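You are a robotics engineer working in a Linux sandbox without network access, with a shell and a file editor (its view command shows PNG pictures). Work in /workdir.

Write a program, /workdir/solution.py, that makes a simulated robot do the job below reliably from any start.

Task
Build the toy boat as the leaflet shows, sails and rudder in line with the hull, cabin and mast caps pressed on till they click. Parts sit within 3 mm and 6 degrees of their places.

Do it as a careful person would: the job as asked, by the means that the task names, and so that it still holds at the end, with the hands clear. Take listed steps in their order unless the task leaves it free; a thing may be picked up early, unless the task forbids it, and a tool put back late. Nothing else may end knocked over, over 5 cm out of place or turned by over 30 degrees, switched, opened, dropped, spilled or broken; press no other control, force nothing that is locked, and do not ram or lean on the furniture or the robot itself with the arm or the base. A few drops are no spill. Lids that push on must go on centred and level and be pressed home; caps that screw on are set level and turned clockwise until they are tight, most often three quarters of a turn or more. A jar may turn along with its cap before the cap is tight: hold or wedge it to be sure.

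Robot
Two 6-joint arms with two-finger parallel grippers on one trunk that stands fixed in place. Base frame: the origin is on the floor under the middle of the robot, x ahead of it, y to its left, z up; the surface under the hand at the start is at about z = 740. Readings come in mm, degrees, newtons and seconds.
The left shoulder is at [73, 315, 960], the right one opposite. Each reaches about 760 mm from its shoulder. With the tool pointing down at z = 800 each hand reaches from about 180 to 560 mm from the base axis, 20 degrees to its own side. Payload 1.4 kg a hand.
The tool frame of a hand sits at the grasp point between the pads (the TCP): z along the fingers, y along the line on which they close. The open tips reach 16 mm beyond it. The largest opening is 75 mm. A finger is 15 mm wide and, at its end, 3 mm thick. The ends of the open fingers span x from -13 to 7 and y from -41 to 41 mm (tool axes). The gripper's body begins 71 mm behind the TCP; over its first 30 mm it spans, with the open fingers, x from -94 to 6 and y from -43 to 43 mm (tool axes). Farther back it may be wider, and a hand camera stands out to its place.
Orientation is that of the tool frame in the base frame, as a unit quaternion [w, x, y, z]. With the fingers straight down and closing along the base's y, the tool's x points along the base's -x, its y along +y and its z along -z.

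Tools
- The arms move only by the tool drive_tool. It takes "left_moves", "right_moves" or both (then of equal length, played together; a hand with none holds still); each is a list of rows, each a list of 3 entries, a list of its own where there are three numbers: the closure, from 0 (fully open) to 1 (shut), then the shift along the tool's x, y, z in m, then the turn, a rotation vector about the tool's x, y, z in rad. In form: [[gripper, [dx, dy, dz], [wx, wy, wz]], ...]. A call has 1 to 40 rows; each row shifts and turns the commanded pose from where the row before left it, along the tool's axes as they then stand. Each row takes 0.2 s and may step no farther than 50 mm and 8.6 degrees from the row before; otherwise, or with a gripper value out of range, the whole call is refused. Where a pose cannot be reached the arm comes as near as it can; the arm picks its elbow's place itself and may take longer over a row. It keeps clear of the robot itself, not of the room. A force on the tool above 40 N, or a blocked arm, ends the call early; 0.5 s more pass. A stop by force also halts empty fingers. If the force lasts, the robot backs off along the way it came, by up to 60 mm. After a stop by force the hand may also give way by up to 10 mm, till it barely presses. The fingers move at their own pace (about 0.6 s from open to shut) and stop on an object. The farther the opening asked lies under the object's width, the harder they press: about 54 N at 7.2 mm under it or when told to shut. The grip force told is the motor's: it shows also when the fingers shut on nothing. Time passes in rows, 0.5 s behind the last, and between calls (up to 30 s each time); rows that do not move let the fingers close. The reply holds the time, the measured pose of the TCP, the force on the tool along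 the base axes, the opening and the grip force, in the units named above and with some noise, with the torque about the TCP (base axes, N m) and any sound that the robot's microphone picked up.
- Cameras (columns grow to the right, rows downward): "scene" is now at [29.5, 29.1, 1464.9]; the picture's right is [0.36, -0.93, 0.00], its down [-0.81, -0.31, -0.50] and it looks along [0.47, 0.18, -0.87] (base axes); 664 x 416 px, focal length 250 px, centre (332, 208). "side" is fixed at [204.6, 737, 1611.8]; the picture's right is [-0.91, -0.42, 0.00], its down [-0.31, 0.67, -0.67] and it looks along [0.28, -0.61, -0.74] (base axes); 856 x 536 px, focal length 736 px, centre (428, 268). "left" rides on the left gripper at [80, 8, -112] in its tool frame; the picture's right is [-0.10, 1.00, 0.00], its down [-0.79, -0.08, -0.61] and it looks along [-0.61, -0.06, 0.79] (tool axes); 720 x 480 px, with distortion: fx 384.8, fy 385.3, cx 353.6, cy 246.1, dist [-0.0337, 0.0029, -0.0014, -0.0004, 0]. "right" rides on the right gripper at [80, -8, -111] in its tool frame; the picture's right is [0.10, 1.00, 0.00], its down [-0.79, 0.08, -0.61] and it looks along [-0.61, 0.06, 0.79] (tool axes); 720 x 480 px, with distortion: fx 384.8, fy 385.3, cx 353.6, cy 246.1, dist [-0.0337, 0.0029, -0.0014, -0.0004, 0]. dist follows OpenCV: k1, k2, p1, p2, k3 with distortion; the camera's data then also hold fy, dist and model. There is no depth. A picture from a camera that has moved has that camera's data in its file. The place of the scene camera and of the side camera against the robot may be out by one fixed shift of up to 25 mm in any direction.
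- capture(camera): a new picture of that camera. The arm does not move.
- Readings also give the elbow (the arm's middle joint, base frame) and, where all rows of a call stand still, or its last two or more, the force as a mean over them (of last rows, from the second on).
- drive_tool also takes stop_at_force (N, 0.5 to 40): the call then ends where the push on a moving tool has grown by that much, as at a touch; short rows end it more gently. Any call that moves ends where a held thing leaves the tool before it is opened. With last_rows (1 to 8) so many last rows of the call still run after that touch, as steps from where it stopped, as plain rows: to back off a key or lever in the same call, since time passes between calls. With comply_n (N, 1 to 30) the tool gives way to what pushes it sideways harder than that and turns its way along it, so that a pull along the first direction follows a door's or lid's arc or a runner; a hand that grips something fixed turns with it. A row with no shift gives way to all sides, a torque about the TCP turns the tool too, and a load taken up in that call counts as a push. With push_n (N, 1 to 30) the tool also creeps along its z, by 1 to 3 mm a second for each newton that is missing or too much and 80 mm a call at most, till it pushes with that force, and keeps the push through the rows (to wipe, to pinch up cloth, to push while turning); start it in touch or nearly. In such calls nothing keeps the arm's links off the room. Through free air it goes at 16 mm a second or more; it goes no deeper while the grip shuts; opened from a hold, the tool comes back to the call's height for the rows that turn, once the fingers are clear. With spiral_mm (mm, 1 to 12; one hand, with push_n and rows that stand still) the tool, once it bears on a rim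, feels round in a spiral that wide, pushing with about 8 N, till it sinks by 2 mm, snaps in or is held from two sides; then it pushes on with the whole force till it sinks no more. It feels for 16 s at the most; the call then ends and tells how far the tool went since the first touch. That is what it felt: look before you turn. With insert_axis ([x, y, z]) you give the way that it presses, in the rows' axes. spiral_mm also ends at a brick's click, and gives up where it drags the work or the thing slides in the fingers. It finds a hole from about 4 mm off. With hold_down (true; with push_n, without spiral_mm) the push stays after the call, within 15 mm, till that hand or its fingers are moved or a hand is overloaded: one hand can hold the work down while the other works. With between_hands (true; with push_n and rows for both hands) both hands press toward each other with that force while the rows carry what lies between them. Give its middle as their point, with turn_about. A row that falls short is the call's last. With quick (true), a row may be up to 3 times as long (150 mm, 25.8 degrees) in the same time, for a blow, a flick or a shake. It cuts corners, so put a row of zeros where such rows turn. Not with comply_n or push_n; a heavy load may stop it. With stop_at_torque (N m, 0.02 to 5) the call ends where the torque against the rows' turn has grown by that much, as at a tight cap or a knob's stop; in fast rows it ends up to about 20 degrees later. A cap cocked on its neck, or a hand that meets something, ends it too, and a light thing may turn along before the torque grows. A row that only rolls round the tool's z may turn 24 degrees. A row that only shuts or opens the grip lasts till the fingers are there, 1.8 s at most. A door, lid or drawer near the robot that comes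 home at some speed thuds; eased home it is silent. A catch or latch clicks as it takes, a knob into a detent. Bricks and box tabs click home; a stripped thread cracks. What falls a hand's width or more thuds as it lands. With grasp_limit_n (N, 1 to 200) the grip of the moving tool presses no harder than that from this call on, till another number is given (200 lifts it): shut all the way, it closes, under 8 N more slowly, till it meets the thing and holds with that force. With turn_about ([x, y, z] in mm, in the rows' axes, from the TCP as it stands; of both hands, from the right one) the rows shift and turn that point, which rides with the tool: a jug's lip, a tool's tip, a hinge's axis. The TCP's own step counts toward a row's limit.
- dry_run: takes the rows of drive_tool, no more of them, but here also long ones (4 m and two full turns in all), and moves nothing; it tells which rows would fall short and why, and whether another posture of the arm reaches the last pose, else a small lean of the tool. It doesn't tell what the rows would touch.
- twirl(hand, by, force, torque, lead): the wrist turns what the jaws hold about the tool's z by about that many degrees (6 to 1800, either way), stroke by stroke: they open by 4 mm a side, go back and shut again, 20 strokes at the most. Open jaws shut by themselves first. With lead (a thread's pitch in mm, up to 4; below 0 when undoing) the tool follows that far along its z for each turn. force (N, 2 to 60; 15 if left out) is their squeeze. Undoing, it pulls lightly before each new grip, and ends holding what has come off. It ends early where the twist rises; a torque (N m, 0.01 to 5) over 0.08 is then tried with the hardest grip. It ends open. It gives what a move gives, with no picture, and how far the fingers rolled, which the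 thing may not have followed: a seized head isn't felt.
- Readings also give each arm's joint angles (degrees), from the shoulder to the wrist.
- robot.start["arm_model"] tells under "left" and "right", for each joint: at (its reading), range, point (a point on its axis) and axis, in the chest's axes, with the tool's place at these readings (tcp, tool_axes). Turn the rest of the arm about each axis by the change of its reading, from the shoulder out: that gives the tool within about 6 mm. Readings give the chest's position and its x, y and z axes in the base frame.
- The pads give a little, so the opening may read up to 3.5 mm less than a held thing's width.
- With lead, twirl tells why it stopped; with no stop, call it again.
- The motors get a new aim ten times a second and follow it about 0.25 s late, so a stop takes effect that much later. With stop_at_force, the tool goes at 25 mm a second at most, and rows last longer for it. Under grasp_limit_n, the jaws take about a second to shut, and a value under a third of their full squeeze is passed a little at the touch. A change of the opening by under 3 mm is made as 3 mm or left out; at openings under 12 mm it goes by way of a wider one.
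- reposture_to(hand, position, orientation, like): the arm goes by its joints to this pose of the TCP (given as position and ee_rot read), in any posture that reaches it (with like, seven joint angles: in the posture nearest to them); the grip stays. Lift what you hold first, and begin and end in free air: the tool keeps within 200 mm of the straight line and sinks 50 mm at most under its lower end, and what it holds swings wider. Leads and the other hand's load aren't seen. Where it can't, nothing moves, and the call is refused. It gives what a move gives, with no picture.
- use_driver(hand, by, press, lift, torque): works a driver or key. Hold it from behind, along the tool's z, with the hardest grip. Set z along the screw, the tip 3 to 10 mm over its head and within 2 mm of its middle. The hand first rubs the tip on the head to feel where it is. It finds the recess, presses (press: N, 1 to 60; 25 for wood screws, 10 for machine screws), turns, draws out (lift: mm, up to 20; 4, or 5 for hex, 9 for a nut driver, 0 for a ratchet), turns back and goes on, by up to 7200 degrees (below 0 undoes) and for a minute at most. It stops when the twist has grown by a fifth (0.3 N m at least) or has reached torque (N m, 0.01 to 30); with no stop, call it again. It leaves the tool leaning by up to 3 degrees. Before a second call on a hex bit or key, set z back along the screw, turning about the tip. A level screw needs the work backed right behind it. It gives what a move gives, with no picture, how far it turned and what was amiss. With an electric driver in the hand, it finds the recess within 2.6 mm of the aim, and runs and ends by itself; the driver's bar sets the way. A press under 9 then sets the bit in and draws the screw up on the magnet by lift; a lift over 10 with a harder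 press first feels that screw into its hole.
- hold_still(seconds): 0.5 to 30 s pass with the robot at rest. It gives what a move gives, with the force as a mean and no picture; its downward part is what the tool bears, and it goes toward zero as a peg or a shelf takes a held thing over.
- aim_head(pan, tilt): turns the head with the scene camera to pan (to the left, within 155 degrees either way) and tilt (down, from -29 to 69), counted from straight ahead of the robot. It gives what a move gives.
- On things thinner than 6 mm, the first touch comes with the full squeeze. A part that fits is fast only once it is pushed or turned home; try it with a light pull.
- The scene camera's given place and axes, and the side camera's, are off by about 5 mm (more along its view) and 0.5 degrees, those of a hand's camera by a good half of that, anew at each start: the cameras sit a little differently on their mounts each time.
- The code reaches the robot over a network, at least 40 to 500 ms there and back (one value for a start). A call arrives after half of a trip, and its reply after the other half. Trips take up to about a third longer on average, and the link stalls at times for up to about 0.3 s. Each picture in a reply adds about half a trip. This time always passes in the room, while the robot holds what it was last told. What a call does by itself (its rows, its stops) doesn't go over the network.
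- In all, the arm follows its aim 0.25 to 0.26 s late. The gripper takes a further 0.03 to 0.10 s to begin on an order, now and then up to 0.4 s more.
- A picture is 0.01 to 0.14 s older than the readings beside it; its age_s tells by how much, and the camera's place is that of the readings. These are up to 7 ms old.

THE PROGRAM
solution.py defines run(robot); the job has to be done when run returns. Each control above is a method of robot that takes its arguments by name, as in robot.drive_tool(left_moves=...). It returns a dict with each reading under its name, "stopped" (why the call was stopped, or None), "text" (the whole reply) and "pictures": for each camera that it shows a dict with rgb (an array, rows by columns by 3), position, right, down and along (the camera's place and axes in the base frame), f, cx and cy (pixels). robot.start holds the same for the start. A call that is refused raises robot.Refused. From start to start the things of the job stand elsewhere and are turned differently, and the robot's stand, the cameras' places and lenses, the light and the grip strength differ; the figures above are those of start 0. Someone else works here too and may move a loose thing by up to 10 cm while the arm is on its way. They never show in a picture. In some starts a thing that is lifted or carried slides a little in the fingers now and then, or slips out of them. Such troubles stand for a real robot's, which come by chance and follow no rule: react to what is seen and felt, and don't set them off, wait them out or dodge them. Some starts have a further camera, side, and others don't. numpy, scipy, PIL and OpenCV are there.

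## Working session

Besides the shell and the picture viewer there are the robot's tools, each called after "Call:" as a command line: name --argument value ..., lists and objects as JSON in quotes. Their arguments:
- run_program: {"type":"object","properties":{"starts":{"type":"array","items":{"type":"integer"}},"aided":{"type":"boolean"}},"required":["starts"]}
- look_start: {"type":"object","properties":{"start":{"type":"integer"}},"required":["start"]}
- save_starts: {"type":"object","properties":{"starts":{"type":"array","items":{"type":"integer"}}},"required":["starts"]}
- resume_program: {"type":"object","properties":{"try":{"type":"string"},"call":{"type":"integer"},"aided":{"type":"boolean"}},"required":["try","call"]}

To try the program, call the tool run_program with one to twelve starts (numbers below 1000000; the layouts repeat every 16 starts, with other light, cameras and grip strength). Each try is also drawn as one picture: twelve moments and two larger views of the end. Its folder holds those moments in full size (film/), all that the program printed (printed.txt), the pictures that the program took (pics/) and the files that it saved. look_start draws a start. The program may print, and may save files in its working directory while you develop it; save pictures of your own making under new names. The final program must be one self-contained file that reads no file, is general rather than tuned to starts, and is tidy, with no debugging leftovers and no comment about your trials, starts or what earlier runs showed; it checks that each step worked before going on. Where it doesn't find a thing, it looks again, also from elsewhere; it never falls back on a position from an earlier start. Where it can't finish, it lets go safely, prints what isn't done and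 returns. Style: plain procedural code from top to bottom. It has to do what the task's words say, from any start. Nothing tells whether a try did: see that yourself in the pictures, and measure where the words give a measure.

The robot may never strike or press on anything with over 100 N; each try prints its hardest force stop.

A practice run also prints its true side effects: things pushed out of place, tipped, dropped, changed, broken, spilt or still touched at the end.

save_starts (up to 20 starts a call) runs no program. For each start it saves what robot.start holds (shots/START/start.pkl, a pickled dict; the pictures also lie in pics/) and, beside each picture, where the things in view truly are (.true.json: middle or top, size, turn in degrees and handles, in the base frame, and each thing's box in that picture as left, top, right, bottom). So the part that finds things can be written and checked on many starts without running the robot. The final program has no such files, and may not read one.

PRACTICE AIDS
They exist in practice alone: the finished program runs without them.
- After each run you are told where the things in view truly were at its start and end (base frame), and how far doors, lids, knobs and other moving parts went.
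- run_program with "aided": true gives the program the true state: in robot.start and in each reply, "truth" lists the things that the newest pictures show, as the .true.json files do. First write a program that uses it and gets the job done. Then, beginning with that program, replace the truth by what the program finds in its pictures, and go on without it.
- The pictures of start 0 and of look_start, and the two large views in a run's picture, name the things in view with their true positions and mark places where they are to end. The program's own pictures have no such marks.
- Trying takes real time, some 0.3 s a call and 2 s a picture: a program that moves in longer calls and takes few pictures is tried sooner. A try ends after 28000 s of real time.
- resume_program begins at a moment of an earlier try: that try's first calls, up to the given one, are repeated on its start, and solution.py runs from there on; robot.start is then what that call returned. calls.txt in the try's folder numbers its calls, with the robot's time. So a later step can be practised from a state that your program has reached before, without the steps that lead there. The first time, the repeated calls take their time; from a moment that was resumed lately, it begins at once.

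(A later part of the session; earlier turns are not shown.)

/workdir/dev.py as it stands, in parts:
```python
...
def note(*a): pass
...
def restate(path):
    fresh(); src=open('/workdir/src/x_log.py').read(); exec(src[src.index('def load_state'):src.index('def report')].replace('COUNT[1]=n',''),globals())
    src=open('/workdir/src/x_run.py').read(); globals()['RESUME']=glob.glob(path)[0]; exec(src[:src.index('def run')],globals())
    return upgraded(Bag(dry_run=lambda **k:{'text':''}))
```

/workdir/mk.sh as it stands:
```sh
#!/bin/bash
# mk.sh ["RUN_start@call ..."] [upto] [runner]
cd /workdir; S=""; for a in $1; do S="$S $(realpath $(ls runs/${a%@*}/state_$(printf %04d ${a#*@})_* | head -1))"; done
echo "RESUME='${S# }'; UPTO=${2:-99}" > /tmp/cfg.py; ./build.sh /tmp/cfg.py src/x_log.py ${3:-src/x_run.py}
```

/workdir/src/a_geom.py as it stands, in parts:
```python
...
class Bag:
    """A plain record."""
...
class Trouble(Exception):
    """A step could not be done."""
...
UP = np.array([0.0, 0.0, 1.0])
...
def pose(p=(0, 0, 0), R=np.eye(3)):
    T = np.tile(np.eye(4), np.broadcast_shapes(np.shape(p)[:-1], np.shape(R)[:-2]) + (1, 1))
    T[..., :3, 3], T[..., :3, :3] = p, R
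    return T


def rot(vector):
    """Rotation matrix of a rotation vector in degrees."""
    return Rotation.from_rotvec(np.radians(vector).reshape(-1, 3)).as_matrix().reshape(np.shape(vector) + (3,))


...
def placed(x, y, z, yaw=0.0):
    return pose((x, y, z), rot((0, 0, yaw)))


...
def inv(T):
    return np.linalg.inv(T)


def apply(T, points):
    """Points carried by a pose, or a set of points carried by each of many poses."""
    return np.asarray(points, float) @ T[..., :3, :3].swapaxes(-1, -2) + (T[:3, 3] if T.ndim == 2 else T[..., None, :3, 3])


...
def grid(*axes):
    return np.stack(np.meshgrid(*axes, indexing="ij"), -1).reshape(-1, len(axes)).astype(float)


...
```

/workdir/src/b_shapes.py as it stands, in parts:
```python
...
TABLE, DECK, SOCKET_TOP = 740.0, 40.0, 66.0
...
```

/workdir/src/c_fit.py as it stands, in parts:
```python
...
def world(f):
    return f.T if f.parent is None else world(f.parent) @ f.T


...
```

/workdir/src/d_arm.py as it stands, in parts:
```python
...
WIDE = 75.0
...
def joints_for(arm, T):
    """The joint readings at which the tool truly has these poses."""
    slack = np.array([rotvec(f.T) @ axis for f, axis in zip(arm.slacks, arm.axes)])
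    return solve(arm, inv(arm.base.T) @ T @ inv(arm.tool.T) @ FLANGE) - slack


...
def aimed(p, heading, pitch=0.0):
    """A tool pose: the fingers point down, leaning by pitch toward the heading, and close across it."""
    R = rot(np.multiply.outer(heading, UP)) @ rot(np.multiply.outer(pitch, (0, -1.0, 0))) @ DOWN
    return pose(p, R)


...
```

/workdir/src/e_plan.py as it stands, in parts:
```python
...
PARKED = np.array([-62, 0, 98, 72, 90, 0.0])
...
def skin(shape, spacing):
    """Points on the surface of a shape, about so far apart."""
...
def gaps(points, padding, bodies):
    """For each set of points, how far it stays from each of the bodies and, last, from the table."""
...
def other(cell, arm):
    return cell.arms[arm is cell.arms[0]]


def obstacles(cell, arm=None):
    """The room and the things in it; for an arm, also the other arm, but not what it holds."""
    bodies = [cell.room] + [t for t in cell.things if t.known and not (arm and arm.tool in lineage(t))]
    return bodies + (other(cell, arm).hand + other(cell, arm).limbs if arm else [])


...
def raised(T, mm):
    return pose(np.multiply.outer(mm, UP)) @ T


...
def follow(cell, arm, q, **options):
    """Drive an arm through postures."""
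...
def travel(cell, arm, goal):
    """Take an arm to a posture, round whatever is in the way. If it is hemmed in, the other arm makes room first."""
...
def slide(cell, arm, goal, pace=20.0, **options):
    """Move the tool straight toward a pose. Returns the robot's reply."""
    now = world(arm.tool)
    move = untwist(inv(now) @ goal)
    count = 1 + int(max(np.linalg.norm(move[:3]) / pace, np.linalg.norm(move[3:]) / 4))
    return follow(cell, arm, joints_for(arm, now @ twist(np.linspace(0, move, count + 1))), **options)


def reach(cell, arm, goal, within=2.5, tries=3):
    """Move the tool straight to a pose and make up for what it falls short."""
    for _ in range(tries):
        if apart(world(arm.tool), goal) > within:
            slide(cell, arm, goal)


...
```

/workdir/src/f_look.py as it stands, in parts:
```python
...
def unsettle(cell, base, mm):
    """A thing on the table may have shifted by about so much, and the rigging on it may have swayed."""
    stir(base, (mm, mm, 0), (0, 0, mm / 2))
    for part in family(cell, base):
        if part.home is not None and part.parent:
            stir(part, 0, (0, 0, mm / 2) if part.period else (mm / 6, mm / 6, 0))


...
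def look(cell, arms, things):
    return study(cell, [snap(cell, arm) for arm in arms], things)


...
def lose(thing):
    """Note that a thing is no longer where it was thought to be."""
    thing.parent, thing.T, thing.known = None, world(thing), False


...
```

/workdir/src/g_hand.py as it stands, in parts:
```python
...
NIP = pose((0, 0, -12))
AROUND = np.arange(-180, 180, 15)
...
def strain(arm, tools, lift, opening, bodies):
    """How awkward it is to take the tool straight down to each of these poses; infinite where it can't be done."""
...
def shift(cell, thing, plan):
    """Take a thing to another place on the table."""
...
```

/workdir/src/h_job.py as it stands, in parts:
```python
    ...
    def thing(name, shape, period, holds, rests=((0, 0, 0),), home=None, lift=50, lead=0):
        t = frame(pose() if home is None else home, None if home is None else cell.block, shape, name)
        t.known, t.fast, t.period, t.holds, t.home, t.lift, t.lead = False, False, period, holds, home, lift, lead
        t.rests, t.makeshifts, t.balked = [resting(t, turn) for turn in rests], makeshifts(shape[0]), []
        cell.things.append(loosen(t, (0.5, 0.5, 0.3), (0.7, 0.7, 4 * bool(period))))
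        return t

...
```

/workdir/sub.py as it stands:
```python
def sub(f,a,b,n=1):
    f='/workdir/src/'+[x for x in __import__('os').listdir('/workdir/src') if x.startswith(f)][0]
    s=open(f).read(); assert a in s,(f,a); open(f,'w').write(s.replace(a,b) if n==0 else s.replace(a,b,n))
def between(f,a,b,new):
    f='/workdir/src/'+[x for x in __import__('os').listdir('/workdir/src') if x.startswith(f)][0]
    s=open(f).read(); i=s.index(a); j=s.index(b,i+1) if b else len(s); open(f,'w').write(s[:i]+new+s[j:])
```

Call:
resume_program --try "062_start616" --call 307 --aided true

```text
start 616: the program ran to its end; ended at 901 s after 296 calls; force stops 0; side effects: none; picture: runs/064_start616/film.png
truly, at the start (base frame, mm): boat hull middle [609.0, 38.0, 773.0], turned 100.0 degrees; ballast weight middle [488.0, 8.0, 756.0], turned -76.0 degrees; life ring middle [465.0, 207.0, 747.0], turned -139.0 degrees; rudder middle [594.0, 337.0, 769.0], turned 130.0 degrees; mast middle [441.0, 364.0, 827.0], turned -50.0 degrees; white sail middle [494.0, 379.0, 831.0], turned -50.0 degrees; mast middle [480.0, 318.0, 827.0], turned -50.0 degrees; red sail middle [533.0, 411.0, 831.0], turned -50.0 degrees; boat cabin middle [401.0, -224.0, 751.0], turned 29.0 degrees; mast cap middle [543.0, -323.0, 750.0], turned 79.0 degrees; mast cap middle [435.0, 64.0, 750.0], turned 177.0 degrees; rigging block middle [507.0, 360.0, 777.0], turned -50.0 degrees
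truly, at the end (base frame, mm): boat hull middle [304.0, 33.0, 773.0], turned -106.0 degrees; life ring middle [327.0, 111.0, 788.0], turned 131.0 degrees; rudder middle [344.0, 172.0, 771.0], turned -107.0 degrees; mast middle [315.0, 66.0, 855.0], turned -106.0 degrees; white sail middle [493.0, 377.0, 831.0], turned -48.0 degrees; mast middle [283.0, -40.0, 855.0], turned -137.0 degrees; red sail middle [639.0, 333.0, 768.0], turned -51.0 degrees; boat cabin middle [298.0, 13.0, 791.0], turned 74.0 degrees; mast cap middle [543.0, -323.0, 750.0], turned 79.0 degrees; mast cap middle [435.0, 64.0, 750.0], turned 177.0 degrees; rigging block middle [506.0, 359.0, 777.0], turned -50.0 degrees
state /workdir/runs/062_start616/state_0307_hand.pkl 625.6
TROUBLE 337 the red sail is out of reach
TROUBLE 361 the red sail is out of reach
TROUBLE 385 the red sail is out of reach
TROUBLE 409 the red sail is out of reach
TROUBLE 433 the red sail is out of reach
TROUBLE 457 the red sail is out of reach
TROUBLE 481 the red sail is out of reach
TROUBLE 505 the red sail is out of reach
TROUBLE 529 the red sail is out of reach
TROUBLE 553 the red sail is out of reach
TROUBLE 577 the red sail is out of reach
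TROUBLE 601 the red sail is out of reach
FAILED sail the red sail is out of reach
```

```bash
cd /workdir; grep -v "seek \|attitude\|look v" runs/064_start616/log.txt | cut -c1-200 | head -12; cat > t_nip.py <<'E'
from dev import *
cell=restate('/workdir/runs/064_start616/state_0337*'); red=cell.sails[0]; red.known=True
print(red.T, apply(red.T,[(0,0,0),(0,0,108),(-89,0,4),(-54,0,106)]))
for arm in cell.arms:
  for way in red.makeshifts:
    opening=min(way.width+2*way.spare,WIDE)
    options,nip=grid(AROUND,(0,20,40,55,65)),apply(world(red),way.nip)
    tools=aimed(np.r_[nip[:2],max(nip[2],TABLE+7)],options[:,0],options[:,1])@NIP
    a=np.isfinite(strain(arm,tools,red.lift,opening,[])); b=np.isfinite(strain(arm,tools,red.lift,opening,[o for o in obstacles(cell) if o is not red])); c=np.isfinite(strain(arm,tools,4,opening,[red]))
    if a.any(): print(arm.name,way.nip,way.width,a.sum(),b.sum(),c.sum(),(b&c).sum(),options[b].tolist()[:12])
E
python t_nip.py
```

```text
[308 1]   truth mast [283. -40. 855.] -137.0 0
[308 1]   truth mast cap [435.  64. 750.] 177.0 0
[311 4] seen on red sail rigging block 14.0 0.11 14/0.16 90
[315 6] seen on red sail rigging block 10.0 0.09 1/0.02 90
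[319 9] seen on red sail rigging block 9.0 0.07 9/0.11 90
[337 29] berth [304.8  32.7] -106.0 0.4 1.8 5.5 True
[337 29] TROUBLE the red sail is out of reach
[337 29] == state trouble
[361 63] berth [304.8  32.7] -106.0 0.5 1.8 5.5 True
[361 63] TROUBLE the red sail is out of reach
[361 63] == state trouble
[385 100] berth [304.8  32.7] -106.0 0.5 1.8 5.5 True
[[  0.55  -0.3    0.78 620.22]
 [ -0.68   0.37   0.63 270.22]
 [ -0.48  -0.88   0.   746.46]
 [  0.     0.     0.     1.  ]] [[620.22 270.22 746.46]
 [704.   338.38 746.59]
 [573.96 333.34 789.04]
 [672.49 373.88 772.42]]
left [0.  0.  4.5] 30 33 3 0 0 [[-15.0, 20.0], [0.0, 20.0], [15.0, 20.0]]
left [0.  0.  4.5] 50 33 3 0 0 [[-15.0, 20.0], [0.0, 20.0], [15.0, 20.0]]
left [0.  0.  4.5] 75.0 33 3 0 0 [[-15.0, 20.0], [0.0, 20.0], [15.0, 20.0]]
left [ 0.  0. 21.] 30 27 0 0 0 []
left [ 0.  0. 21.] 50 27 0 0 0 []
left [ 0.  0. 21.] 75.0 27 0 0 0 []
left [ 0.   0.  37.5] 30 25 0 0 0 []
left [ 0.   0.  37.5] 50 25 0 0 0 []
left [ 0.   0.  37.5] 75.0 25 0 0 0 []
left [ 0.  0. 54.] 30 25 0 0 0 []
left [ 0.  0. 54.] 50 25 0 0 0 []
left [ 0.  0. 54.] 75.0 25 0 0 0 []
left [ 0.   0.  70.5] 30 24 0 0 0 []
left [ 0.   0.  70.5] 50 24 0 0 0 []
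left [ 0.   0.  70.5] 75.0 24 0 0 0 []
left [ 0.  0. 87.] 30 20 0 0 0 []
left [ 0.  0. 87.] 50 20 0 0 0 []
left [ 0.  0. 87.] 75.0 20 0 0 0 []
left [  0.    0.  103.5] 30 19 0 0 0 []
left [  0.    0.  103.5] 50 19 0 0 0 []
left [  0.    0.  103.5] 75.0 19 0 0 0 []
```

```bash
cd /workdir && python - <<'E'
from sub import *
between('g_','def check_reach(','def shift(','''def plan_drag(cell, thing):
    """The best arm, pose of its shut fingertips on top of a thing, and pull along the table; None if there is none."""
    points, bodies = apply(world(thing), skin(thing.shape, 8)), [b for b in obstacles(cell) if b is not thing]
    pulls = np.multiply.outer([0, 0.2, 0.5, 1], 80 * rot(AROUND[:, None] * UP)[:, 0])
    gap = gaps(points + pulls.reshape(-1, 1, 3), 0, bodies)[:, :-1].min(1).reshape(4, -1)
    cramped = np.where(gap.min(0) > min(gap[0, 0], 3) - 3, 3 - np.minimum(gap[-1], 60) / 20, np.inf)
    near, rise = np.linalg.norm(points[:, None, :2] - points[:, :2], axis=-1) < 7, points[:, 2] - points[:, 2:]
    tops, centre = points[((rise * near).max(1) < 2.5) & (near.sum(1) > 2)], points.mean(0)
    tops, options, best = tops[::1 + len(tops) // 30], grid(AROUND, (0, 15, 30, 45)), None
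    tools = aimed(tops[:, None], options[:, 0], options[:, 1]).reshape(-1, 4, 4) @ pose((0, 0, -17))
    for arm in cell.arms:
        cost = strain(arm, tools, thing.lift, 0, bodies) + np.linalg.norm(tools[:, :2, 3] - centre[:2], axis=1) / 20
        order = np.argsort(cost)[:40]
        total = cost[order, None] + cramped + strain(arm, pose(pulls[1:, None]) @ tools[order, None], thing.lift, 0, bodies).max(0)
        total += np.abs(np.linalg.norm((centre + pulls[-1] - arm.stand[:3, 3])[:, :2], axis=1) - 330) / 30
        if total.size and total.min() < (best.cost if best else np.inf):
            i, j = np.unravel_index(total.argmin(), total.shape)
            best = Bag(arm=arm, tool=inv(world(thing)) @ tools[order[i]], pull=pulls[-1, j], cost=total[i, j])
    return best


def drag(cell, thing, plan):
    """Press the shut fingertips lightly on a thing and draw it to where there is more room."""
    arm = plan.arm
    note("drag", thing.name, arm.name, plan.cost, plan.pull, (world(thing) @ plan.tool)[:3, 3])
    travel(cell, other(cell, arm), PARKED)
    arm.closure = 1.0
    travel(cell, arm, joints_for(arm, raised(world(thing) @ plan.tool, thing.lift)))
    unsettle(cell, thing, 4)
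    look(cell, [arm], [thing])
    reach(cell, arm, raised(world(thing) @ plan.tool, 15))
    slide(cell, arm, world(thing) @ plan.tool, pace=4)
    shifts = pose(np.outer(np.linspace(-0.5, 1, 25).clip(0), plan.pull))
    follow(cell, arm, joints_for(arm, shifts @ world(arm.tool)), push_n=3)
    note("dragged", world(arm.tool)[:3, 3], arm.force)
    thing.T = shifts[-1] @ thing.T
    reach(cell, arm, raised(world(arm.tool), thing.lift), 5)


def check_reach(cell, thing, plan):
    """Without a plan, a loose part is dragged into the open, and any thing that is not in a hand is looked at anew."""
    if not plan:
        if thing.parent is None and thing is not cell.hull and not any(arm.held for arm in cell.arms):
            if plan := plan_drag(cell, thing):
                drag(cell, thing, plan)
        if not any(arm.held is thing for arm in cell.arms):
            lose(thing)
        raise Trouble(f"the {thing.name} is out of reach")


''')
E
cat > t_drag.py <<'E'
from dev import *
cell=restate('/workdir/runs/064_start616/state_0337*'); red=cell.sails[0]; red.known=True
t=time.time(); p=plan_drag(cell,red); print(time.time()-t)
if p: print(p.arm.name,p.cost,p.pull,world(red)@p.tool,apply(p.tool,[(0,0,17)]))
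E
python t_drag.py
```

```text
0.7752590179443359
left 10.64339861546388 [-56.57 -56.57   0.  ] [[ -0.5   -0.71   0.5  656.09]
 [ -0.5    0.71   0.5  304.96]
 [ -0.71   0.    -0.71 764.45]
 [  0.     0.     0.     1.  ]] [[-7.68 -2.52 61.71]]
```

```bash
cd /workdir && ./mk.sh "062_start616@307" 1
```

```text
(no output)
```

Call:
resume_program --try "062_start616" --call 307 --aided true

```text
start 616: the program ran to its end; ended at 792 s after 283 calls; force stops 0; side effects: none; picture: runs/065_start616/film.png
truly, at the start (base frame, mm): boat hull middle [609.0, 38.0, 773.0], turned 100.0 degrees; ballast weight middle [488.0, 8.0, 756.0], turned -76.0 degrees; life ring middle [465.0, 207.0, 747.0], turned -139.0 degrees; rudder middle [594.0, 337.0, 769.0], turned 130.0 degrees; mast middle [441.0, 364.0, 827.0], turned -50.0 degrees; white sail middle [494.0, 379.0, 831.0], turned -50.0 degrees; mast middle [480.0, 318.0, 827.0], turned -50.0 degrees; red sail middle [533.0, 411.0, 831.0], turned -50.0 degrees; boat cabin middle [401.0, -224.0, 751.0], turned 29.0 degrees; mast cap middle [543.0, -323.0, 750.0], turned 79.0 degrees; mast cap middle [435.0, 64.0, 750.0], turned 177.0 degrees; rigging block middle [507.0, 360.0, 777.0], turned -50.0 degrees
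truly, at the end (base frame, mm): boat hull middle [304.0, 33.0, 773.0], turned -106.0 degrees; life ring middle [327.0, 111.0, 788.0], turned 131.0 degrees; rudder middle [344.0, 172.0, 771.0], turned -107.0 degrees; mast middle [314.0, 66.0, 855.0], turned -106.0 degrees; white sail middle [493.0, 377.0, 831.0], turned -48.0 degrees; mast middle [284.0, -37.0, 855.0], turned -140.0 degrees; red sail middle [296.0, 3.0, 858.0], turned -106.0 degrees; boat cabin middle [298.0, 13.0, 791.0], turned 74.0 degrees; mast cap middle [543.0, -323.0, 750.0], turned 79.0 degrees; mast cap middle [435.0, 64.0, 750.0], turned 177.0 degrees
state /workdir/runs/062_start616/state_0307_hand.pkl 625.6
TROUBLE 346 the red sail is out of reach
TROUBLE 371 the red sail is out of reach
TROUBLE 403 the red sail is out of reach
TROUBLE 437 the red sail is out of reach
TROUBLE 462 the red sail is out of reach
TROUBLE 500 the red sail has been moved
DONE 9 590
```

```bash
cd /workdir; grep -v "seek \|attitude\|look v\| off \|pressed" runs/065_start616/log.txt | cut -c1-180 | head -60
```

```text
[308 2]   truth mast [283. -40. 855.] -137.0 0
[308 2]   truth mast cap [435.  64. 750.] 177.0 0
[311 5] seen on red sail rigging block 12.0 0.09 12/0.14 90
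[315 8] seen on red sail rigging block 9.0 0.08 1/0.02 90
[319 11] seen on red sail rigging block 8.0 0.06 8/0.10 90
[337 35] berth [304.8  32.7] -106.0 0.4 1.8 5.5 True
[337 35] drag red sail left 10.6 [-56.6 -56.6   0. ] [655.5 306.  765.1]
[344 50] dragged [632.2 283.1 767.4] [3.4 2.  7.7]
[346 52] TROUBLE the red sail is out of reach
[346 52] == state trouble
[362 76] berth [304.7  32.7] -106.0 0.4 1.8 5.5 True
[362 77] drag red sail left 10.6 [-56.6 -56.6   0. ] [656.  304.  764.8]
[369 93] dragged [629.4 276.4 767. ] [3.4 2.4 7. ]
[371 95] TROUBLE the red sail is out of reach
[371 95] == state trouble
[395 129] berth [304.7  32.7] -106.0 0.4 1.8 5.5 True
[395 130] drag red sail left 10.6 [-20.7 -77.3   0. ] [655.9 299.3 764.5]
[401 144] dragged [652.4 243.8 755.3] [-2.7  3.4  3.3]
[403 146] TROUBLE the red sail is out of reach
[403 146] == state trouble
[427 179] berth [304.7  32.7] -106.1 0.4 1.8 5.5 True
[427 180] drag red sail left 10.6 [-20.7 -77.3   0. ] [648.6 302.2 767.2]
[435 194]   truth red sail [642. 284. 763.] -50.0 90
[435 194] dragged [647.8 244.6 768.7] [2.7 2.  8. ]
[436 195]   truth red sail [638. 283. 746.] -47.0 90
[437 195] TROUBLE the red sail is out of reach
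[437 195] == state trouble
[453 211] berth [304.7  32.7] -106.1 0.4 1.8 5.5 True
[453 212] drag red sail left 9.4 [-40.  -69.3   0. ] [651.7 252.3 765.6]
[460 224]   truth red sail [648. 258. 746.] -49.0 90
[460 224] dragged [647.7 213.4 762.2] [1.2 3.5 8.7]
[462 225] TROUBLE the red sail is out of reach
[462 225] == state trouble
[488 257] at grip red sail [ 1.7  0.8  0.6  0.   0.3 -0.1]
[489 260]   truth red sail [659. 292. 746.] -90.0 90
[489 260] gripped 15.5 75.0
[496 271] down [399.1 -85.6 750.4] 90.2
[500 276] TROUBLE the red sail has been moved
[500 276] == state trouble
[500 276] plan red sail right 32.3 [ 46.7 -46.7  80.9] -16.1 [  0.    0.  103.5]
[509 286] at grip red sail [ 0.8 -0.5 -0.3  0.1  0.1  0.3]
[510 287] gripped 15.2 16.2
[512 290] in hand [-0.7 -0.  -0.3] 60.7 0.2
[519 306] in hand [-1.6 -0.1 -0.3] 60.9 0.0
[574 380] seen on red sail mast 271.0 0.99 141/0.98 90
[574 380] result red sail [-0.4 -0.3] 1.0 2.7 87.8 False
[574 380] adjust red sail left 1.7 87.8 -0.0
[583 391] at grip red sail [ 0.5 -0.9  1.  -0.   0.3 -0.1]
[584 393] gripped 14.4 16.2
[585 394] turn 86.6
[587 412] turn 0.1
[590 416] seen on red sail mast 127.0 0.99 76/0.99 90
[590 416] result red sail [-0.7  0.3] 1.0 2.4 -0.7 False
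[590 416] == state sail
[590 416]    hull True [303.8  31.9 740.1] -106.1 0.0 [1.2 1.3 0.2 0.1 0.1 0.4]
[590 416]    rigging block True [506.3 359.8 739.9] -50.3 0.1 [0.9 0.8 0.2 0.1 0.1 0.2]
[590 416]    ballast True [298.3  12.7 762.1] -106.1 0.0 [1.3 1.4 0.5 1.5 1.5 1.5]
[590 416]    cabin True [298.3  12.8 780.4] -106.3 0.4 [1.2 1.3 0.3 0.4 0.4 0.5]
[590 416]    life ring True [326.8 110.8 780.2] -106.2 0.5 [1.2 1.4 0.2 0.7 0.8 1.4]
[590 416]    mast cap True [435.  64. 740.] 0.0 0.0 [2.  2.  0.2 0.1 0.1 0. ]
```

```bash
cd /workdir && python - <<'E'
from sub import *
between('g_','def plan_drag(','def drag(','''def hooks(points, headings):
    """Places for the fingertips on or beside a thing's points, and for each how badly they would draw it on each heading."""
    tips = grid(*np.linspace(points.min(0) - 18, points.max(0) + 18, 15).T[:2], [TABLE])
    away = (points - tips[:, None])[..., :2]
    tips[:, 2] = np.where(np.linalg.norm(away, axis=-1) < 6, points[:, 2], TABLE).max(1) + 4
    ahead, aside = away @ headings[:, :2].T, away @ np.cross(UP, headings)[:, :2].T
    met = (ahead > 0) & (ahead < 28) & (np.abs(aside) < 4)
    bite = np.where(met, (points[:, 2] - tips[:, 2:])[..., None], -9).max(1)
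    cost = np.where(bite > -3, 15 / (bite + 4), np.inf) + np.abs(aside.mean(1)) / 12
    return tips[np.isfinite(cost).any(1)], cost[np.isfinite(cost).any(1)]


def plan_drag(cell, thing):
    """The best arm, pose of its shut fingertips, and pull along the table to bring a thing into the open, or None."""
    points, bodies = apply(world(thing), skin(thing.shape, 5)), [b for b in obstacles(cell) if b is not thing]
    headings, options, best = rot(AROUND[:, None] * UP)[:, 0], grid(AROUND[::2], (0, 22, 45)), None
    pulls = np.multiply.outer([0, 20, 45, 90], headings)
    gap = gaps(points + pulls.reshape(-1, 1, 3), 0, bodies)[:, :-1].min(1).reshape(4, -1)
    cramped = np.where(gap.min(0) > min(gap[0, 0], 3) - 3, 3 - np.minimum(gap[-1], 60) / 20, np.inf)
    tips, drawing = hooks(points, headings)
    tools = aimed(tips[:, None], options[:, 0], options[:, 1]).reshape(-1, 4, 4) @ pose((0, 0, -17))
    for arm in cell.arms:
        reaches = np.linalg.norm((points.mean(0) + pulls[-1] - arm.stand[:3, 3])[:, :2], axis=1)
        cost = np.repeat(drawing, len(options), 0) + cramped + np.abs(reaches - 330) / 30
        cost += (strain(arm, tools, thing.lift, 0, bodies) + 0.2 * strain(arm, tools, 4, 0, [thing]))[:, None]
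        i, j = np.unravel_index(np.argsort(cost, None)[:300], cost.shape)
        total = cost[i, j] + strain(arm, pose(pulls[1:, j]) @ tools[i], thing.lift, 0, bodies).max(0)
        if total.min() < (best.cost if best else np.inf):
            k = total.argmin()
            best = Bag(arm=arm, tool=inv(world(thing)) @ tools[i[k]], pull=pulls[-1, j[k]], cost=total[k])
    return best


''')
sub('g_','"""Press the shut fingertips lightly on a thing and draw it to where there is more room."""','"""Hook the shut fingertips behind a thing and draw it to where there is more room."""')
E
cat > t_drag.py <<'E'
from dev import *
for st in ('064_start616/state_0337*','065_start616/state_0437*'):
    cell=restate('/workdir/runs/'+st); red=cell.sails[0]; red.known=True
    if '0437' in st: red.T=pose((638,283,740))@pose(R=rot((0,0,-47)))@red.rests[0]
    t=time.time(); p=plan_drag(cell,red); print(time.time()-t)
    if p: print(p.arm.name,p.cost,p.pull,(world(red)@p.tool)[:3,2:].T,apply(p.tool,[(0,0,17)]))
cap=cell.caps[0]
for T in (cell.hull.T@placed(0,58,0),cell.block.T@placed(90,0,0),placed(725,0,740),cell.block.T@placed(-30,-20,38)):
    cap.T=T@cap.rests[1]; t=time.time(); p=plan_drag(cell,cap); print(time.time()-t,cap.T[:3,3])
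    if p: print(p.arm.name,p.cost,p.pull,(world(cap)@p.tool)[:3,2:].T)
E
python t_drag.py
```

```text
0.8916003704071045
0.5847508907318115
left 14.721793154732648 [-23.29 -86.93   0.  ] [[  0.37   0.    -0.93]
 [621.54 244.52 769.69]] [[-18.93   6.06  87.76]]
11.951077938079834 [363.2   26.22 749.1 ]
right 7.833142697860778 [  0. -90.   0.] [[  0.     0.37  -0.93]
 [373.53  36.15 759.76]]
3.443906545639038 [557.27 298.16 748.79]
left 9.357487175384923 [-63.64 -63.64   0.  ] [[  0.19   0.32  -0.93]
 [584.85 299.2  759.76]]
0.09297490119934082 [715.01   0.   749.04]
5.353938341140747 [465.18 377.56 786.99]
left 6.397492505868993 [-86.93  23.29   0.  ] [[  0.35   0.61  -0.71]
 [481.36 356.47 802.98]]/workdir/src/g_hand.py:178: RuntimeWarning: divide by zero encountered in divide
  cost = np.where(bite > -3, 15 / (bite + 4), np.inf) + np.abs(aside.mean(1)) / 12
```

```bash
cd /workdir && python - <<'E'
from sub import *
sub('g_','15 / (bite + 4), np.inf)','15 / np.maximum(bite + 4, 1), np.inf)')
E
cat > t_drag2.py <<'E'
from dev import *
cell=restate('/workdir/runs/064_start616/state_0337*'); thing=red=cell.sails[0]; red.known=True
points, bodies = apply(world(thing), skin(thing.shape, 5)), [b for b in obstacles(cell) if b is not thing]
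headings, options = rot(AROUND[:, None] * UP)[:, 0], grid(AROUND, (0, 15,30, 45))
pulls = np.multiply.outer([0, 20, 45, 90], headings)
gap = gaps(points + pulls.reshape(-1, 1, 3), 0, bodies)[:, :-1].min(1).reshape(4, -1)
free=gap.min(0) > min(gap[0, 0], 3) - 3; print(AROUND[free])
tips, drawing = hooks(points, headings); arm=cell.arms[0]
tools = aimed(tips[:, None], options[:, 0], options[:, 1]).reshape(-1, 4, 4) @ pose((0, 0, -17))
a=np.isfinite(strain(arm, tools, thing.lift, 0, bodies)).reshape(len(tips),-1); b=np.isfinite(strain(arm, tools, 4, 0, [thing])).reshape(len(tips),-1)
for t,d,x,y in zip(tips,drawing,a,b):
    if x.any(): print(t,apply(inv(red.T),t),options[x].tolist()[:4],(x&y).sum(),AROUND[np.isfinite(d)&free],np.round(d[np.isfinite(d)&free]))
E
python t_drag2.py
```

```text
[ 75  90 105 120 135]
[565.93 329.86 793.23] [-93.09  -2.55  -4.42] [[-45.0, 15.0], [-30.0, 15.0], [-15.0, 15.0], [0.0, 15.0]] 7 [] []
[578.29 287.9  744.  ] [-34.12  21.36 -21.37] [[-120.0, 0.0], [-105.0, 0.0], [-90.0, 0.0], [-90.0, 15.0]] 17 [] []
[578.29 298.39 744.  ] [-41.26  25.26 -14.75] [[-120.0, 0.0], [-105.0, 0.0], [-90.0, 0.0], [-90.0, 15.0]] 7 [] []
[578.29 319.37 790.64] [-77.85  -7.89  -1.46] [[-105.0, 0.0], [-60.0, 15.0], [-15.0, 15.0], [0.0, 15.0]] 14 [] []
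[590.65 266.93 744.  ] [-12.98   9.84 -25.02] [[-120.0, 0.0], [-105.0, 0.0], [-75.0, 15.0], [-75.0, 30.0]] 16 [] []
[590.65 277.41 744.  ] [-20.12  13.74 -18.4 ] [[-120.0, 0.0], [-105.0, 0.0], [-75.0, 15.0], [-15.0, 15.0]] 15 [] []
[590.65 287.9  744.  ] [-27.26  17.64 -11.78] [[-120.0, 0.0], [-105.0, 0.0], [-75.0, 15.0], [-60.0, 15.0]] 11 [] []
[590.65 298.39 744.  ] [-34.4   21.54  -5.16] [[-105.0, 0.0], [-75.0, 15.0], [-60.0, 15.0], [-15.0, 15.0]] 0 [] []
[590.65 308.88 781.36] [-59.41  -7.37   1.5 ] [[-75.0, 30.0], [-75.0, 45.0], [-15.0, 15.0], [0.0, 15.0]] 13 [] []
[590.65 319.37 786.  ] [-68.78  -7.55   8.12] [[-75.0, 45.0], [-15.0, 15.0], [0.0, 15.0], [15.0, 15.0]] 9 [] []
[590.65 329.86 789.85] [-77.76  -7.03  14.75] [[-30.0, 15.0], [0.0, 15.0], [15.0, 15.0], [30.0, 15.0]] 10 [] []
[590.65 340.34 791.93] [-85.89  -4.95  21.37] [[0.0, 15.0], [15.0, 15.0], [30.0, 15.0], [60.0, 30.0]] 5 [135] [19.]
[603.01 256.44 744.  ] [  1.02   2.22 -22.05] [[-75.0, 30.0], [-30.0, 15.0], [-15.0, 15.0], [-15.0, 30.0]] 12 [] []
[603.01 266.93 744.  ] [ -6.12   6.12 -15.43] [[-120.0, 0.0], [-75.0, 30.0], [-60.0, 30.0], [-15.0, 15.0]] 12 [] []
[603.01 277.41 744.  ] [-13.26  10.02  -8.81] [[-120.0, 0.0], [-75.0, 30.0], [-60.0, 30.0], [-15.0, 15.0]] 8 [] []
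[603.01 287.9  767.45] [-31.62  -6.67  -2.17] [[-75.0, 45.0], [-60.0, 30.0], [-15.0, 15.0], [-15.0, 30.0]] 12 [] []
[603.01 298.39 772.09] [-40.98  -6.85   4.46] [[-75.0, 45.0], [-60.0, 30.0], [0.0, 30.0], [15.0, 30.0]] 8 [] []
[603.01 308.88 776.73] [-50.34  -7.02  11.08] [[0.0, 30.0], [15.0, 30.0], [15.0, 45.0], [30.0, 30.0]] 2 [] []
[603.01 319.37 780.62] [-59.35  -6.54  17.71] [[-60.0, 30.0], [0.0, 30.0], [30.0, 30.0], [30.0, 45.0]] 5 [] []
[603.01 329.86 785.25] [-68.7   -6.71  24.33] [[-60.0, 30.0], [-60.0, 45.0], [45.0, 30.0], [45.0, 45.0]] 4 [] []
[603.01 340.34 789.86] [-78.05  -6.86  30.96] [[-60.0, 30.0], [-60.0, 45.0], [0.0, 30.0], [45.0, 30.0]] 7 [] []
[603.01 371.81 744.  ] [-77.53  45.11  50.76] [[-60.0, 30.0]] 1 [75 90] [2. 4.]
[615.37 245.95 744.  ] [ 15.01  -5.4  -19.08] [[-30.0, 30.0], [-15.0, 30.0], [0.0, 30.0], [15.0, 30.0]] 7 [] []
[615.37 256.44 744.  ] [  7.87  -1.5  -12.46] [[-60.0, 30.0], [-15.0, 30.0], [0.0, 30.0], [15.0, 30.0]] 7 [] []
[615.37 266.93 758.55] [ -6.23 -10.38  -5.83] [[-60.0, 30.0], [-15.0, 30.0], [0.0, 30.0], [15.0, 30.0]] 11 [] []
[615.37 277.41 760.49] [-14.3   -8.19   0.79] [[-60.0, 30.0], [-15.0, 30.0], [0.0, 30.0], [15.0, 30.0]] 10 [] []
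[615.37 287.9  765.13] [-23.66  -8.36   7.42] [[-60.0, 30.0], [-15.0, 30.0], [0.0, 30.0], [15.0, 30.0]] 5 [] []
[615.37 298.39 769.08] [-32.69  -7.93  14.04] [[-60.0, 30.0], [-60.0, 45.0], [-45.0, 30.0], [0.0, 30.0]] 12 [] []
[615.37 308.88 771.4 ] [-40.94  -6.07  20.66] [[-60.0, 30.0], [-60.0, 45.0], [-45.0, 30.0], [0.0, 30.0]] 2 [] []
[615.37 319.37 776.02] [-50.29  -6.22  27.29] [[-60.0, 30.0], [-60.0, 45.0], [-45.0, 30.0], [0.0, 30.0]] 3 [] []
[615.37 329.86 780.64] [-59.64  -6.39  33.91] [[-60.0, 45.0], [-45.0, 30.0], [15.0, 30.0], [30.0, 30.0]] 4 [] []
[615.37 340.34 785.27] [-68.99  -6.55  40.54] [[-60.0, 45.0], [-45.0, 30.0], [15.0, 30.0], [30.0, 30.0]] 5 [] []
[615.37 350.83 787.57] [-77.24  -4.67  47.16] [[-60.0, 45.0], [-45.0, 30.0], [-45.0, 45.0], [-30.0, 30.0]] 7 [135] [12.]
[615.37 371.81 744.  ] [-70.67  41.39  60.35] [[-45.0, 30.0]] 1 [ 75  90 105] [1. 3. 4.]
[627.73 245.95 744.  ] [21.87 -9.12 -9.5 ] [[-60.0, 30.0], [-15.0, 30.0], [0.0, 30.0], [15.0, 30.0]] 6 [] []
[627.73 256.44 744.  ] [14.73 -5.22 -2.88] [[-60.0, 30.0], [-15.0, 30.0], [0.0, 30.0], [15.0, 30.0]] 5 [] []
[627.73 266.93 757.61] [  1.08 -13.28   3.76] [[-60.0, 30.0], [-15.0, 30.0], [0.0, 30.0], [15.0, 30.0]] 6 [] []
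[627.73 277.41 758.57] [ -6.52 -10.22  10.38] [[-60.0, 30.0], [-15.0, 30.0], [0.0, 30.0], [15.0, 30.0]] 6 [] []
[627.73 287.9  759.85] [-14.28  -7.45  17.  ] [[-45.0, 30.0], [0.0, 30.0], [15.0, 30.0], [15.0, 45.0]] 8 [] []
[627.73 298.39 764.48] [-23.63  -7.61  23.63] [[-60.0, 45.0], [-45.0, 30.0], [0.0, 30.0], [15.0, 30.0]] 8 [] []
[627.73 308.88 769.1 ] [-32.98  -7.77  30.25] [[-60.0, 45.0], [-45.0, 30.0], [-45.0, 45.0], [0.0, 30.0]] 8 [] []
[627.73 319.37 771.41] [-41.23  -5.9   36.87] [[-60.0, 45.0], [-45.0, 30.0], [-45.0, 45.0], [0.0, 30.0]] 1 [] []
[627.73 329.86 776.04] [-50.58  -6.07  43.5 ] [[-60.0, 45.0], [-45.0, 30.0], [-45.0, 45.0], [15.0, 30.0]] 1 [] []
[627.73 340.34 780.66] [-59.93  -6.23  50.12] [[-60.0, 45.0], [-45.0, 30.0], [-45.0, 45.0], [15.0, 30.0]] 2 [] []
[627.73 350.83 785.28] [-69.28  -6.38  56.75] [[-60.0, 45.0], [-45.0, 30.0], [-45.0, 45.0], [-30.0, 30.0]] 6 [] []
[627.73 361.32 744.  ] [-56.68  33.77  63.32] [[-45.0, 30.0], [-30.0, 30.0]] 0 [ 75  90 105 120 135] [1. 2. 3. 3. 4.]
[627.73 371.81 744.  ] [-63.82  37.67  69.94] [[-45.0, 30.0], [-30.0, 30.0], [30.0, 30.0], [45.0, 30.0]] 3 [ 75  90 105 120] [0. 2. 3. 4.]
[627.73 382.3  744.  ] [-70.96  41.56  76.56] [[-45.0, 30.0], [-30.0, 30.0], [45.0, 30.0], [60.0, 30.0]] 4 [75 90] [1. 2.]
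[640.09 245.95 744.  ] [ 28.73 -12.84   0.09] [[-15.0, 30.0], [0.0, 30.0], [15.0, 30.0], [30.0, 30.0]] 5 [] []
[640.09 256.44 744.  ] [21.59 -8.94  6.71] [[-15.0, 30.0], [0.0, 30.0], [15.0, 30.0], [30.0, 30.0]] 5 [] []
[640.09 266.93 744.  ] [14.45 -5.05 13.33] [[-15.0, 30.0], [0.0, 30.0], [15.0, 30.0], [30.0, 30.0]] 2 [] []
[640.09 277.41 757.64] [  0.78 -13.12  19.97] [[-15.0, 30.0], [0.0, 30.0], [15.0, 30.0], [30.0, 30.0]] 4 [] []
[640.09 287.9  758.59] [ -6.81 -10.06  26.59] [[-45.0, 30.0], [0.0, 30.0], [15.0, 30.0], [30.0, 30.0]] 5 [] []
[640.09 298.39 759.87] [-14.57  -7.29  33.21] [[-45.0, 30.0], [0.0, 30.0], [15.0, 30.0], [30.0, 30.0]] 8 [] []
[640.09 308.88 764.5 ] [-23.92  -7.45  39.83] [[-60.0, 45.0], [-45.0, 30.0], [-45.0, 45.0], [0.0, 30.0]] 8 [] []
[640.09 319.37 769.12] [-33.27  -7.61  46.46] [[-60.0, 45.0], [-45.0, 30.0], [-45.0, 45.0], [15.0, 30.0]] 7 [] []
[640.09 329.86 773.74] [-42.63  -7.77  53.08] [[-60.0, 45.0], [-45.0, 45.0], [15.0, 30.0], [30.0, 30.0]] 6 [] []
[640.09 340.34 776.06] [-50.88  -5.91  59.7 ] [[-45.0, 45.0], [-30.0, 30.0], [-30.0, 45.0], [15.0, 30.0]] 1 [] []
[640.09 350.83 780.68] [-60.23  -6.06  66.33] [[-45.0, 45.0], [-30.0, 30.0], [-30.0, 45.0], [30.0, 30.0]] 1 [] []
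[640.09 361.32 782.99] [-68.47  -4.19  72.95] [[-45.0, 45.0], [-30.0, 30.0], [-30.0, 45.0], [30.0, 30.0]] 6 [135] [10.]
[640.09 371.81 744.  ] [-56.96  33.94  79.52] [[-30.0, 30.0], [30.0, 30.0], [45.0, 30.0]] 1 [ 75  90 105 120 135] [1. 1. 2. 3. 4.]
[640.09 382.3  744.  ] [-64.1   37.84  86.14] [[-30.0, 30.0], [45.0, 30.0]] 2 [ 75  90 105] [2. 1. 2.]
[652.46 256.44 744.  ] [ 28.44 -12.67  16.3 ] [[-15.0, 30.0], [0.0, 30.0], [15.0, 30.0], [30.0, 30.0]] 4 [] []
[652.46 266.93 744.  ] [21.3  -8.77 22.92] [[-45.0, 30.0], [-15.0, 30.0], [0.0, 30.0], [15.0, 30.0]] 5 [] []
[652.46 277.41 744.  ] [14.16 -4.87 29.54] [[0.0, 30.0], [15.0, 30.0], [30.0, 30.0]] 1 [] []
[652.46 287.9  757.65] [  0.49 -12.96  36.17] [[0.0, 30.0], [15.0, 30.0], [30.0, 30.0], [30.0, 45.0]] 3 [] []
[652.46 298.39 758.6 ] [-7.11 -9.9  42.8 ] [[0.0, 30.0], [15.0, 30.0], [30.0, 30.0], [30.0, 45.0]] 3 [] []
[652.46 308.88 759.89] [-14.86  -7.13  49.42] [[0.0, 30.0], [15.0, 30.0], [30.0, 30.0], [30.0, 45.0]] 5 [] []
[652.46 319.37 764.52] [-24.22  -7.29  56.04] [[-45.0, 45.0], [-30.0, 30.0], [15.0, 30.0], [30.0, 30.0]] 5 [] []
[652.46 329.86 769.14] [-33.57  -7.45  62.67] [[-45.0, 45.0], [-30.0, 30.0], [-30.0, 45.0], [15.0, 30.0]] 6 [] []
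[652.46 340.34 773.76] [-42.92  -7.61  69.29] [[-45.0, 45.0], [-30.0, 30.0], [-30.0, 45.0], [15.0, 30.0]] 6 [] []
[652.46 350.83 778.38] [-52.27  -7.77  75.92] [[-45.0, 45.0], [-30.0, 45.0], [15.0, 45.0], [30.0, 30.0]] 5 [] []
[652.46 361.32 780.7 ] [-60.52  -5.9   82.54] [[-45.0, 45.0], [-30.0, 45.0], [30.0, 30.0], [30.0, 45.0]] 1 [] []
[652.46 371.81 744.  ] [-50.11  30.22  89.11] [[-30.0, 30.0], [-15.0, 30.0], [30.0, 30.0], [45.0, 30.0]] 0 [ 75  90 105 120 135] [2. 1. 1. 2. 3.]
[652.46 382.3  744.  ] [-57.25  34.12  95.73] [[-15.0, 30.0], [45.0, 30.0]] 1 [ 75  90 105 120] [3. 1. 1. 3.]
[652.46 392.79 744.  ] [-64.39  38.02 102.35] [[-15.0, 30.0]] 1 [] []
[664.82 266.93 744.  ] [ 28.16 -12.49  32.51] [[-15.0, 30.0], [0.0, 30.0], [15.0, 30.0]] 3 [] []
[664.82 277.41 744.  ] [21.02 -8.59 39.13] [[0.0, 30.0], [15.0, 30.0]] 2 [] []
[664.82 287.9  744.  ] [13.88 -4.69 45.75] [[0.0, 30.0], [15.0, 30.0]] 0 [] []
[664.82 298.39 757.67] [  0.2  -12.8   52.38] [[0.0, 30.0], [15.0, 30.0], [30.0, 45.0], [45.0, 45.0]] 0 [] []
[664.82 308.88 758.63] [-7.4  -9.74 59.  ] [[0.0, 30.0], [15.0, 30.0], [30.0, 45.0], [45.0, 45.0]] 2 [] []
[664.82 319.37 759.91] [-15.16  -6.97  65.62] [[15.0, 30.0], [30.0, 45.0], [45.0, 45.0]] 2 [] []
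[664.82 329.86 764.53] [-24.51  -7.13  72.25] [[-45.0, 45.0], [-30.0, 45.0], [15.0, 30.0], [30.0, 45.0]] 2 [] []
[664.82 340.34 769.16] [-33.86  -7.29  78.87] [[-45.0, 45.0], [-30.0, 45.0], [15.0, 30.0], [15.0, 45.0]] 3 [] []
[664.82 350.83 773.78] [-43.21  -7.45  85.5 ] [[-45.0, 45.0], [-30.0, 45.0], [30.0, 45.0], [45.0, 45.0]] 2 [] []
[664.82 361.32 778.4 ] [-52.57  -7.61  92.12] [[-45.0, 45.0], [-30.0, 45.0], [30.0, 45.0], [45.0, 45.0]] 2 [] []
[664.82 371.81 778.3 ] [-59.66  -3.62  98.74] [[-45.0, 45.0], [-30.0, 45.0], [-15.0, 45.0], [30.0, 45.0]] 3 [135] [8.]
[664.82 382.3  744.  ] [-50.39  30.4  105.32] [[30.0, 30.0]] 0 [ 75  90 105 120] [4. 2. 1. 2.]
[677.18 277.41 744.  ] [ 27.87 -12.31  48.72] [[0.0, 30.0]] 1 [] []
[677.18 287.9  744.  ] [20.73 -8.41 55.34] [[0.0, 30.0]] 1 [] []
[677.18 298.39 744.  ] [13.59 -4.52 61.95] [[0.0, 30.0]] 0 [] []
[677.18 308.88 758.63] [ -0.55 -13.47  68.59] [[30.0, 45.0], [45.0, 45.0]] 1 [] []
[677.18 319.37 758.64] [-7.7  -9.58 75.21] [[30.0, 45.0], [45.0, 45.0]] 0 [] []
[677.18 329.86 759.93] [-15.45  -6.81  81.83] [[30.0, 45.0], [45.0, 45.0]] 1 [] []
[677.18 340.34 764.56] [-24.8   -6.97  88.46] [[-45.0, 45.0], [-30.0, 45.0], [15.0, 45.0], [30.0, 45.0]] 1 [] []
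[677.18 350.83 769.24] [-34.19  -7.18  95.08] [[-45.0, 45.0], [-30.0, 45.0], [15.0, 45.0], [30.0, 45.0]] 1 [] []
[677.18 361.32 774.12] [-43.66  -7.57 101.71] [[-30.0, 45.0], [-15.0, 45.0], [30.0, 45.0], [45.0, 45.0]] 2 [] []
[677.18 371.81 778.22] [-52.76  -7.27 108.33] [[-30.0, 45.0], [-15.0, 45.0], [30.0, 45.0], [45.0, 45.0]] 2 [] []
[689.54 308.88 752.55] [  9.22 -11.85  78.17] [[30.0, 45.0], [45.0, 45.0]] 2 [] []
[689.54 319.37 758.65] [ -0.84 -13.3   84.8 ] [[30.0, 45.0], [45.0, 45.0]] 1 [] []
[689.54 329.86 758.66] [-7.99 -9.42 91.42] [[30.0, 45.0], [45.0, 45.0]] 0 [] []
[689.54 340.34 759.25] [-15.41  -6.03  98.04] [[30.0, 45.0], [45.0, 45.0]] 0 [] []
[701.9  319.37 752.57] [  8.92 -11.68  94.38] [[30.0, 45.0]] 1 [] []
[701.9  329.86 758.67] [ -1.14 -13.15 101.01] [[30.0, 45.0]] 0 [] []
[701.9  340.34 758.68] [ -8.28  -9.25 107.63] [[30.0, 45.0]] 0 [] []
```

```bash
cd /workdir && python - <<'E'
from sub import *
sub('g_','''    bite = np.where(met, (points[:, 2] - tips[:, 2:])[..., None], -9).max(1)
    cost = np.where(bite > -3, 15 / np.maximum(bite + 4, 1), np.inf) + np.abs(aside.mean(1)) / 12''',
'''    bite = np.where(met, (points[:, 2] - tips[:, 2:])[..., None], -np.inf).max(1)
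    cost = np.where(bite > -7, 30 / np.maximum(bite + 7, 2), np.inf) + np.abs(aside.mean(1)) / 8''')
sub('g_','grid(AROUND[::2], (0, 22, 45))','grid(AROUND, (0, 30, 45))')
E
python t_drag.py && ./mk.sh "062_start616@307" 1
```

```text
1.9475762844085693
left 14.230063932181377 [  0. -90.   0.] [[  0.35   0.35  -0.87]
 [634.08 376.29 758.72]] [[-64.1   37.84  86.14]]
1.5125625133514404
left 14.449927850896383 [-45.   -77.94   0.  ] [[  0.68   0.18  -0.71]
 [627.51 241.4  770.7 ]] [[-11.    10.3   79.56]]
24.211730241775513 [363.2   26.22 749.1 ]
right 7.484423827230412 [-23.29 -86.93   0.  ] [[ -0.35   0.35  -0.87]
 [379.54  28.12 758.72]]
6.243862628936768 [557.27 298.16 748.79]
left 9.713339226284681 [-63.64 -63.64   0.  ] [[  0.25   0.43  -0.87]
 [583.79 297.35 758.72]]
0.19803667068481445 [715.01   0.   749.04]
9.345776796340942 [465.18 377.56 786.99]
left 7.2571593215926535 [-86.93  23.29   0.  ] [[  0.35   0.61  -0.71]
 [481.36 356.47 802.98]]
```

Call:
resume_program --try "062_start616" --call 307 --aided true

```text
start 616: the program ran to its end; ended at 704 s after 243 calls; force stops 0; side effects: none; picture: runs/066_start616/film.png
truly, at the start (base frame, mm): boat hull middle [609.0, 38.0, 773.0], turned 100.0 degrees; ballast weight middle [488.0, 8.0, 756.0], turned -76.0 degrees; life ring middle [465.0, 207.0, 747.0], turned -139.0 degrees; rudder middle [594.0, 337.0, 769.0], turned 130.0 degrees; mast middle [441.0, 364.0, 827.0], turned -50.0 degrees; white sail middle [494.0, 379.0, 831.0], turned -50.0 degrees; mast middle [480.0, 318.0, 827.0], turned -50.0 degrees; red sail middle [533.0, 411.0, 831.0], turned -50.0 degrees; boat cabin middle [401.0, -224.0, 751.0], turned 29.0 degrees; mast cap middle [543.0, -323.0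, 750.0], turned 79.0 degrees; mast cap middle [435.0, 64.0, 750.0], turned 177.0 degrees; rigging block middle [507.0, 360.0, 777.0], turned -50.0 degrees
truly, at the end (base frame, mm): boat hull middle [304.0, 33.0, 773.0], turned -106.0 degrees; life ring middle [327.0, 111.0, 788.0], turned 131.0 degrees; rudder middle [344.0, 172.0, 771.0], turned -107.0 degrees; mast middle [314.0, 66.0, 855.0], turned -106.0 degrees; white sail middle [493.0, 377.0, 831.0], turned -48.0 degrees; mast middle [284.0, -37.0, 855.0], turned -144.0 degrees; red sail middle [296.0, 3.0, 858.0], turned -106.0 degrees; boat cabin middle [298.0, 13.0, 791.0], turned 74.0 degrees; mast cap middle [543.0, -323.0, 750.0], turned 79.0 degrees; mast cap middle [435.0, 64.0, 750.0], turned 177.0 degrees
state /workdir/runs/062_start616/state_0307_hand.pkl 625.6
TROUBLE 347 the red sail is out of reach
TROUBLE 371 the red sail is out of reach
TROUBLE 404 the red sail slipped from the fingers
TROUBLE 434 the fingers missed the red sail
DONE 9 550
```

```bash
cd /workdir; grep -v "seek \|attitude\|look v\| off \|pressed" runs/066_start616/log.txt | cut -c1-180 | head -40
```

```text
[308 1]   truth mast [283. -40. 855.] -137.0 0
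[308 1]   truth mast cap [435.  64. 750.] 177.0 0
[311 4] seen on red sail rigging block 11.0 0.08 11/0.13 90
[315 7] seen on red sail rigging block 13.0 0.12 3/0.06 90
[319 10] seen on red sail rigging block 11.0 0.09 11/0.14 90
[337 31] berth [304.8  32.7] -106.0 0.4 1.8 5.5 True
[337 33] drag red sail left 14.3 [  0. -90.   0.] [634.2 376.8 758.7]
[345 47]   truth red sail [644. 301. 746.] -46.0 90
[345 47] dragged [645.5 328.3 756.3] [-4.3  6.7  9.1]
[346 47]   truth red sail [644. 280. 746.] -46.0 90
[347 48] TROUBLE the red sail is out of reach
[347 48] == state trouble
[363 64] berth [304.7  32.7] -106.0 0.4 1.8 5.5 True
[363 66] drag red sail left 12.5 [-45.  -77.9   0. ] [637.3 247.3 768.2]
[369 76]   truth red sail [635. 237. 746.] -48.0 90
[369 76] dragged [617.1 181.6 764.9] [4.4 3.2 5.6]
[370 77]   truth red sail [626. 226. 746.] -51.0 90
[371 77] TROUBLE the red sail is out of reach
[371 77] == state trouble
[398 106] at grip red sail [ 1.4  0.3  0.2 -0.1 -0.1 -0. ]
[399 109]   truth red sail [628. 250. 746.] -74.0 90
[399 109] gripped 15.5 75.0
[404 115]   says stopped in row 11 (left hand): the held thing left the tool; the commanded pose is now the measured one
[404 115] TROUBLE the red sail slipped from the fingers
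[404 115] == state trouble
[431 151] at grip red sail [ 0.9 -0.   0.4 -0.1  0.2  0.1]
[432 154]   truth red sail [615. 145. 746.] -110.0 90
[432 154] gripped 0.0 75.0
[434 155] TROUBLE the fingers missed the red sail
[434 155] == state trouble
[458 186] at grip red sail [-0.8 -0.2 -1.1 -0.   0.  -0. ]
[459 189] gripped 15.9 75.0
[465 200] down [ 375.4 -140.3  749.5] 90.2
[469 203] plan red sail right 32.2 [ 46.7 -46.7  80.9] -16.3 [  0.    0.  103.5]
[478 213] at grip red sail [-0.  -0.2  0.3 -0.   0.1  0.3]
[479 214]   truth red sail [ 405. -207.  746.] 169.0 90
[479 214] gripped 15.2 16.2
[481 217] in hand [-1.4  0.   0.3] 60.2 0.1
[488 235] in hand [-2.1 -0.   0.2] 60.4 -0.1
[534 304] seen on red sail mast 288.0 0.94 124/0.92 90
```

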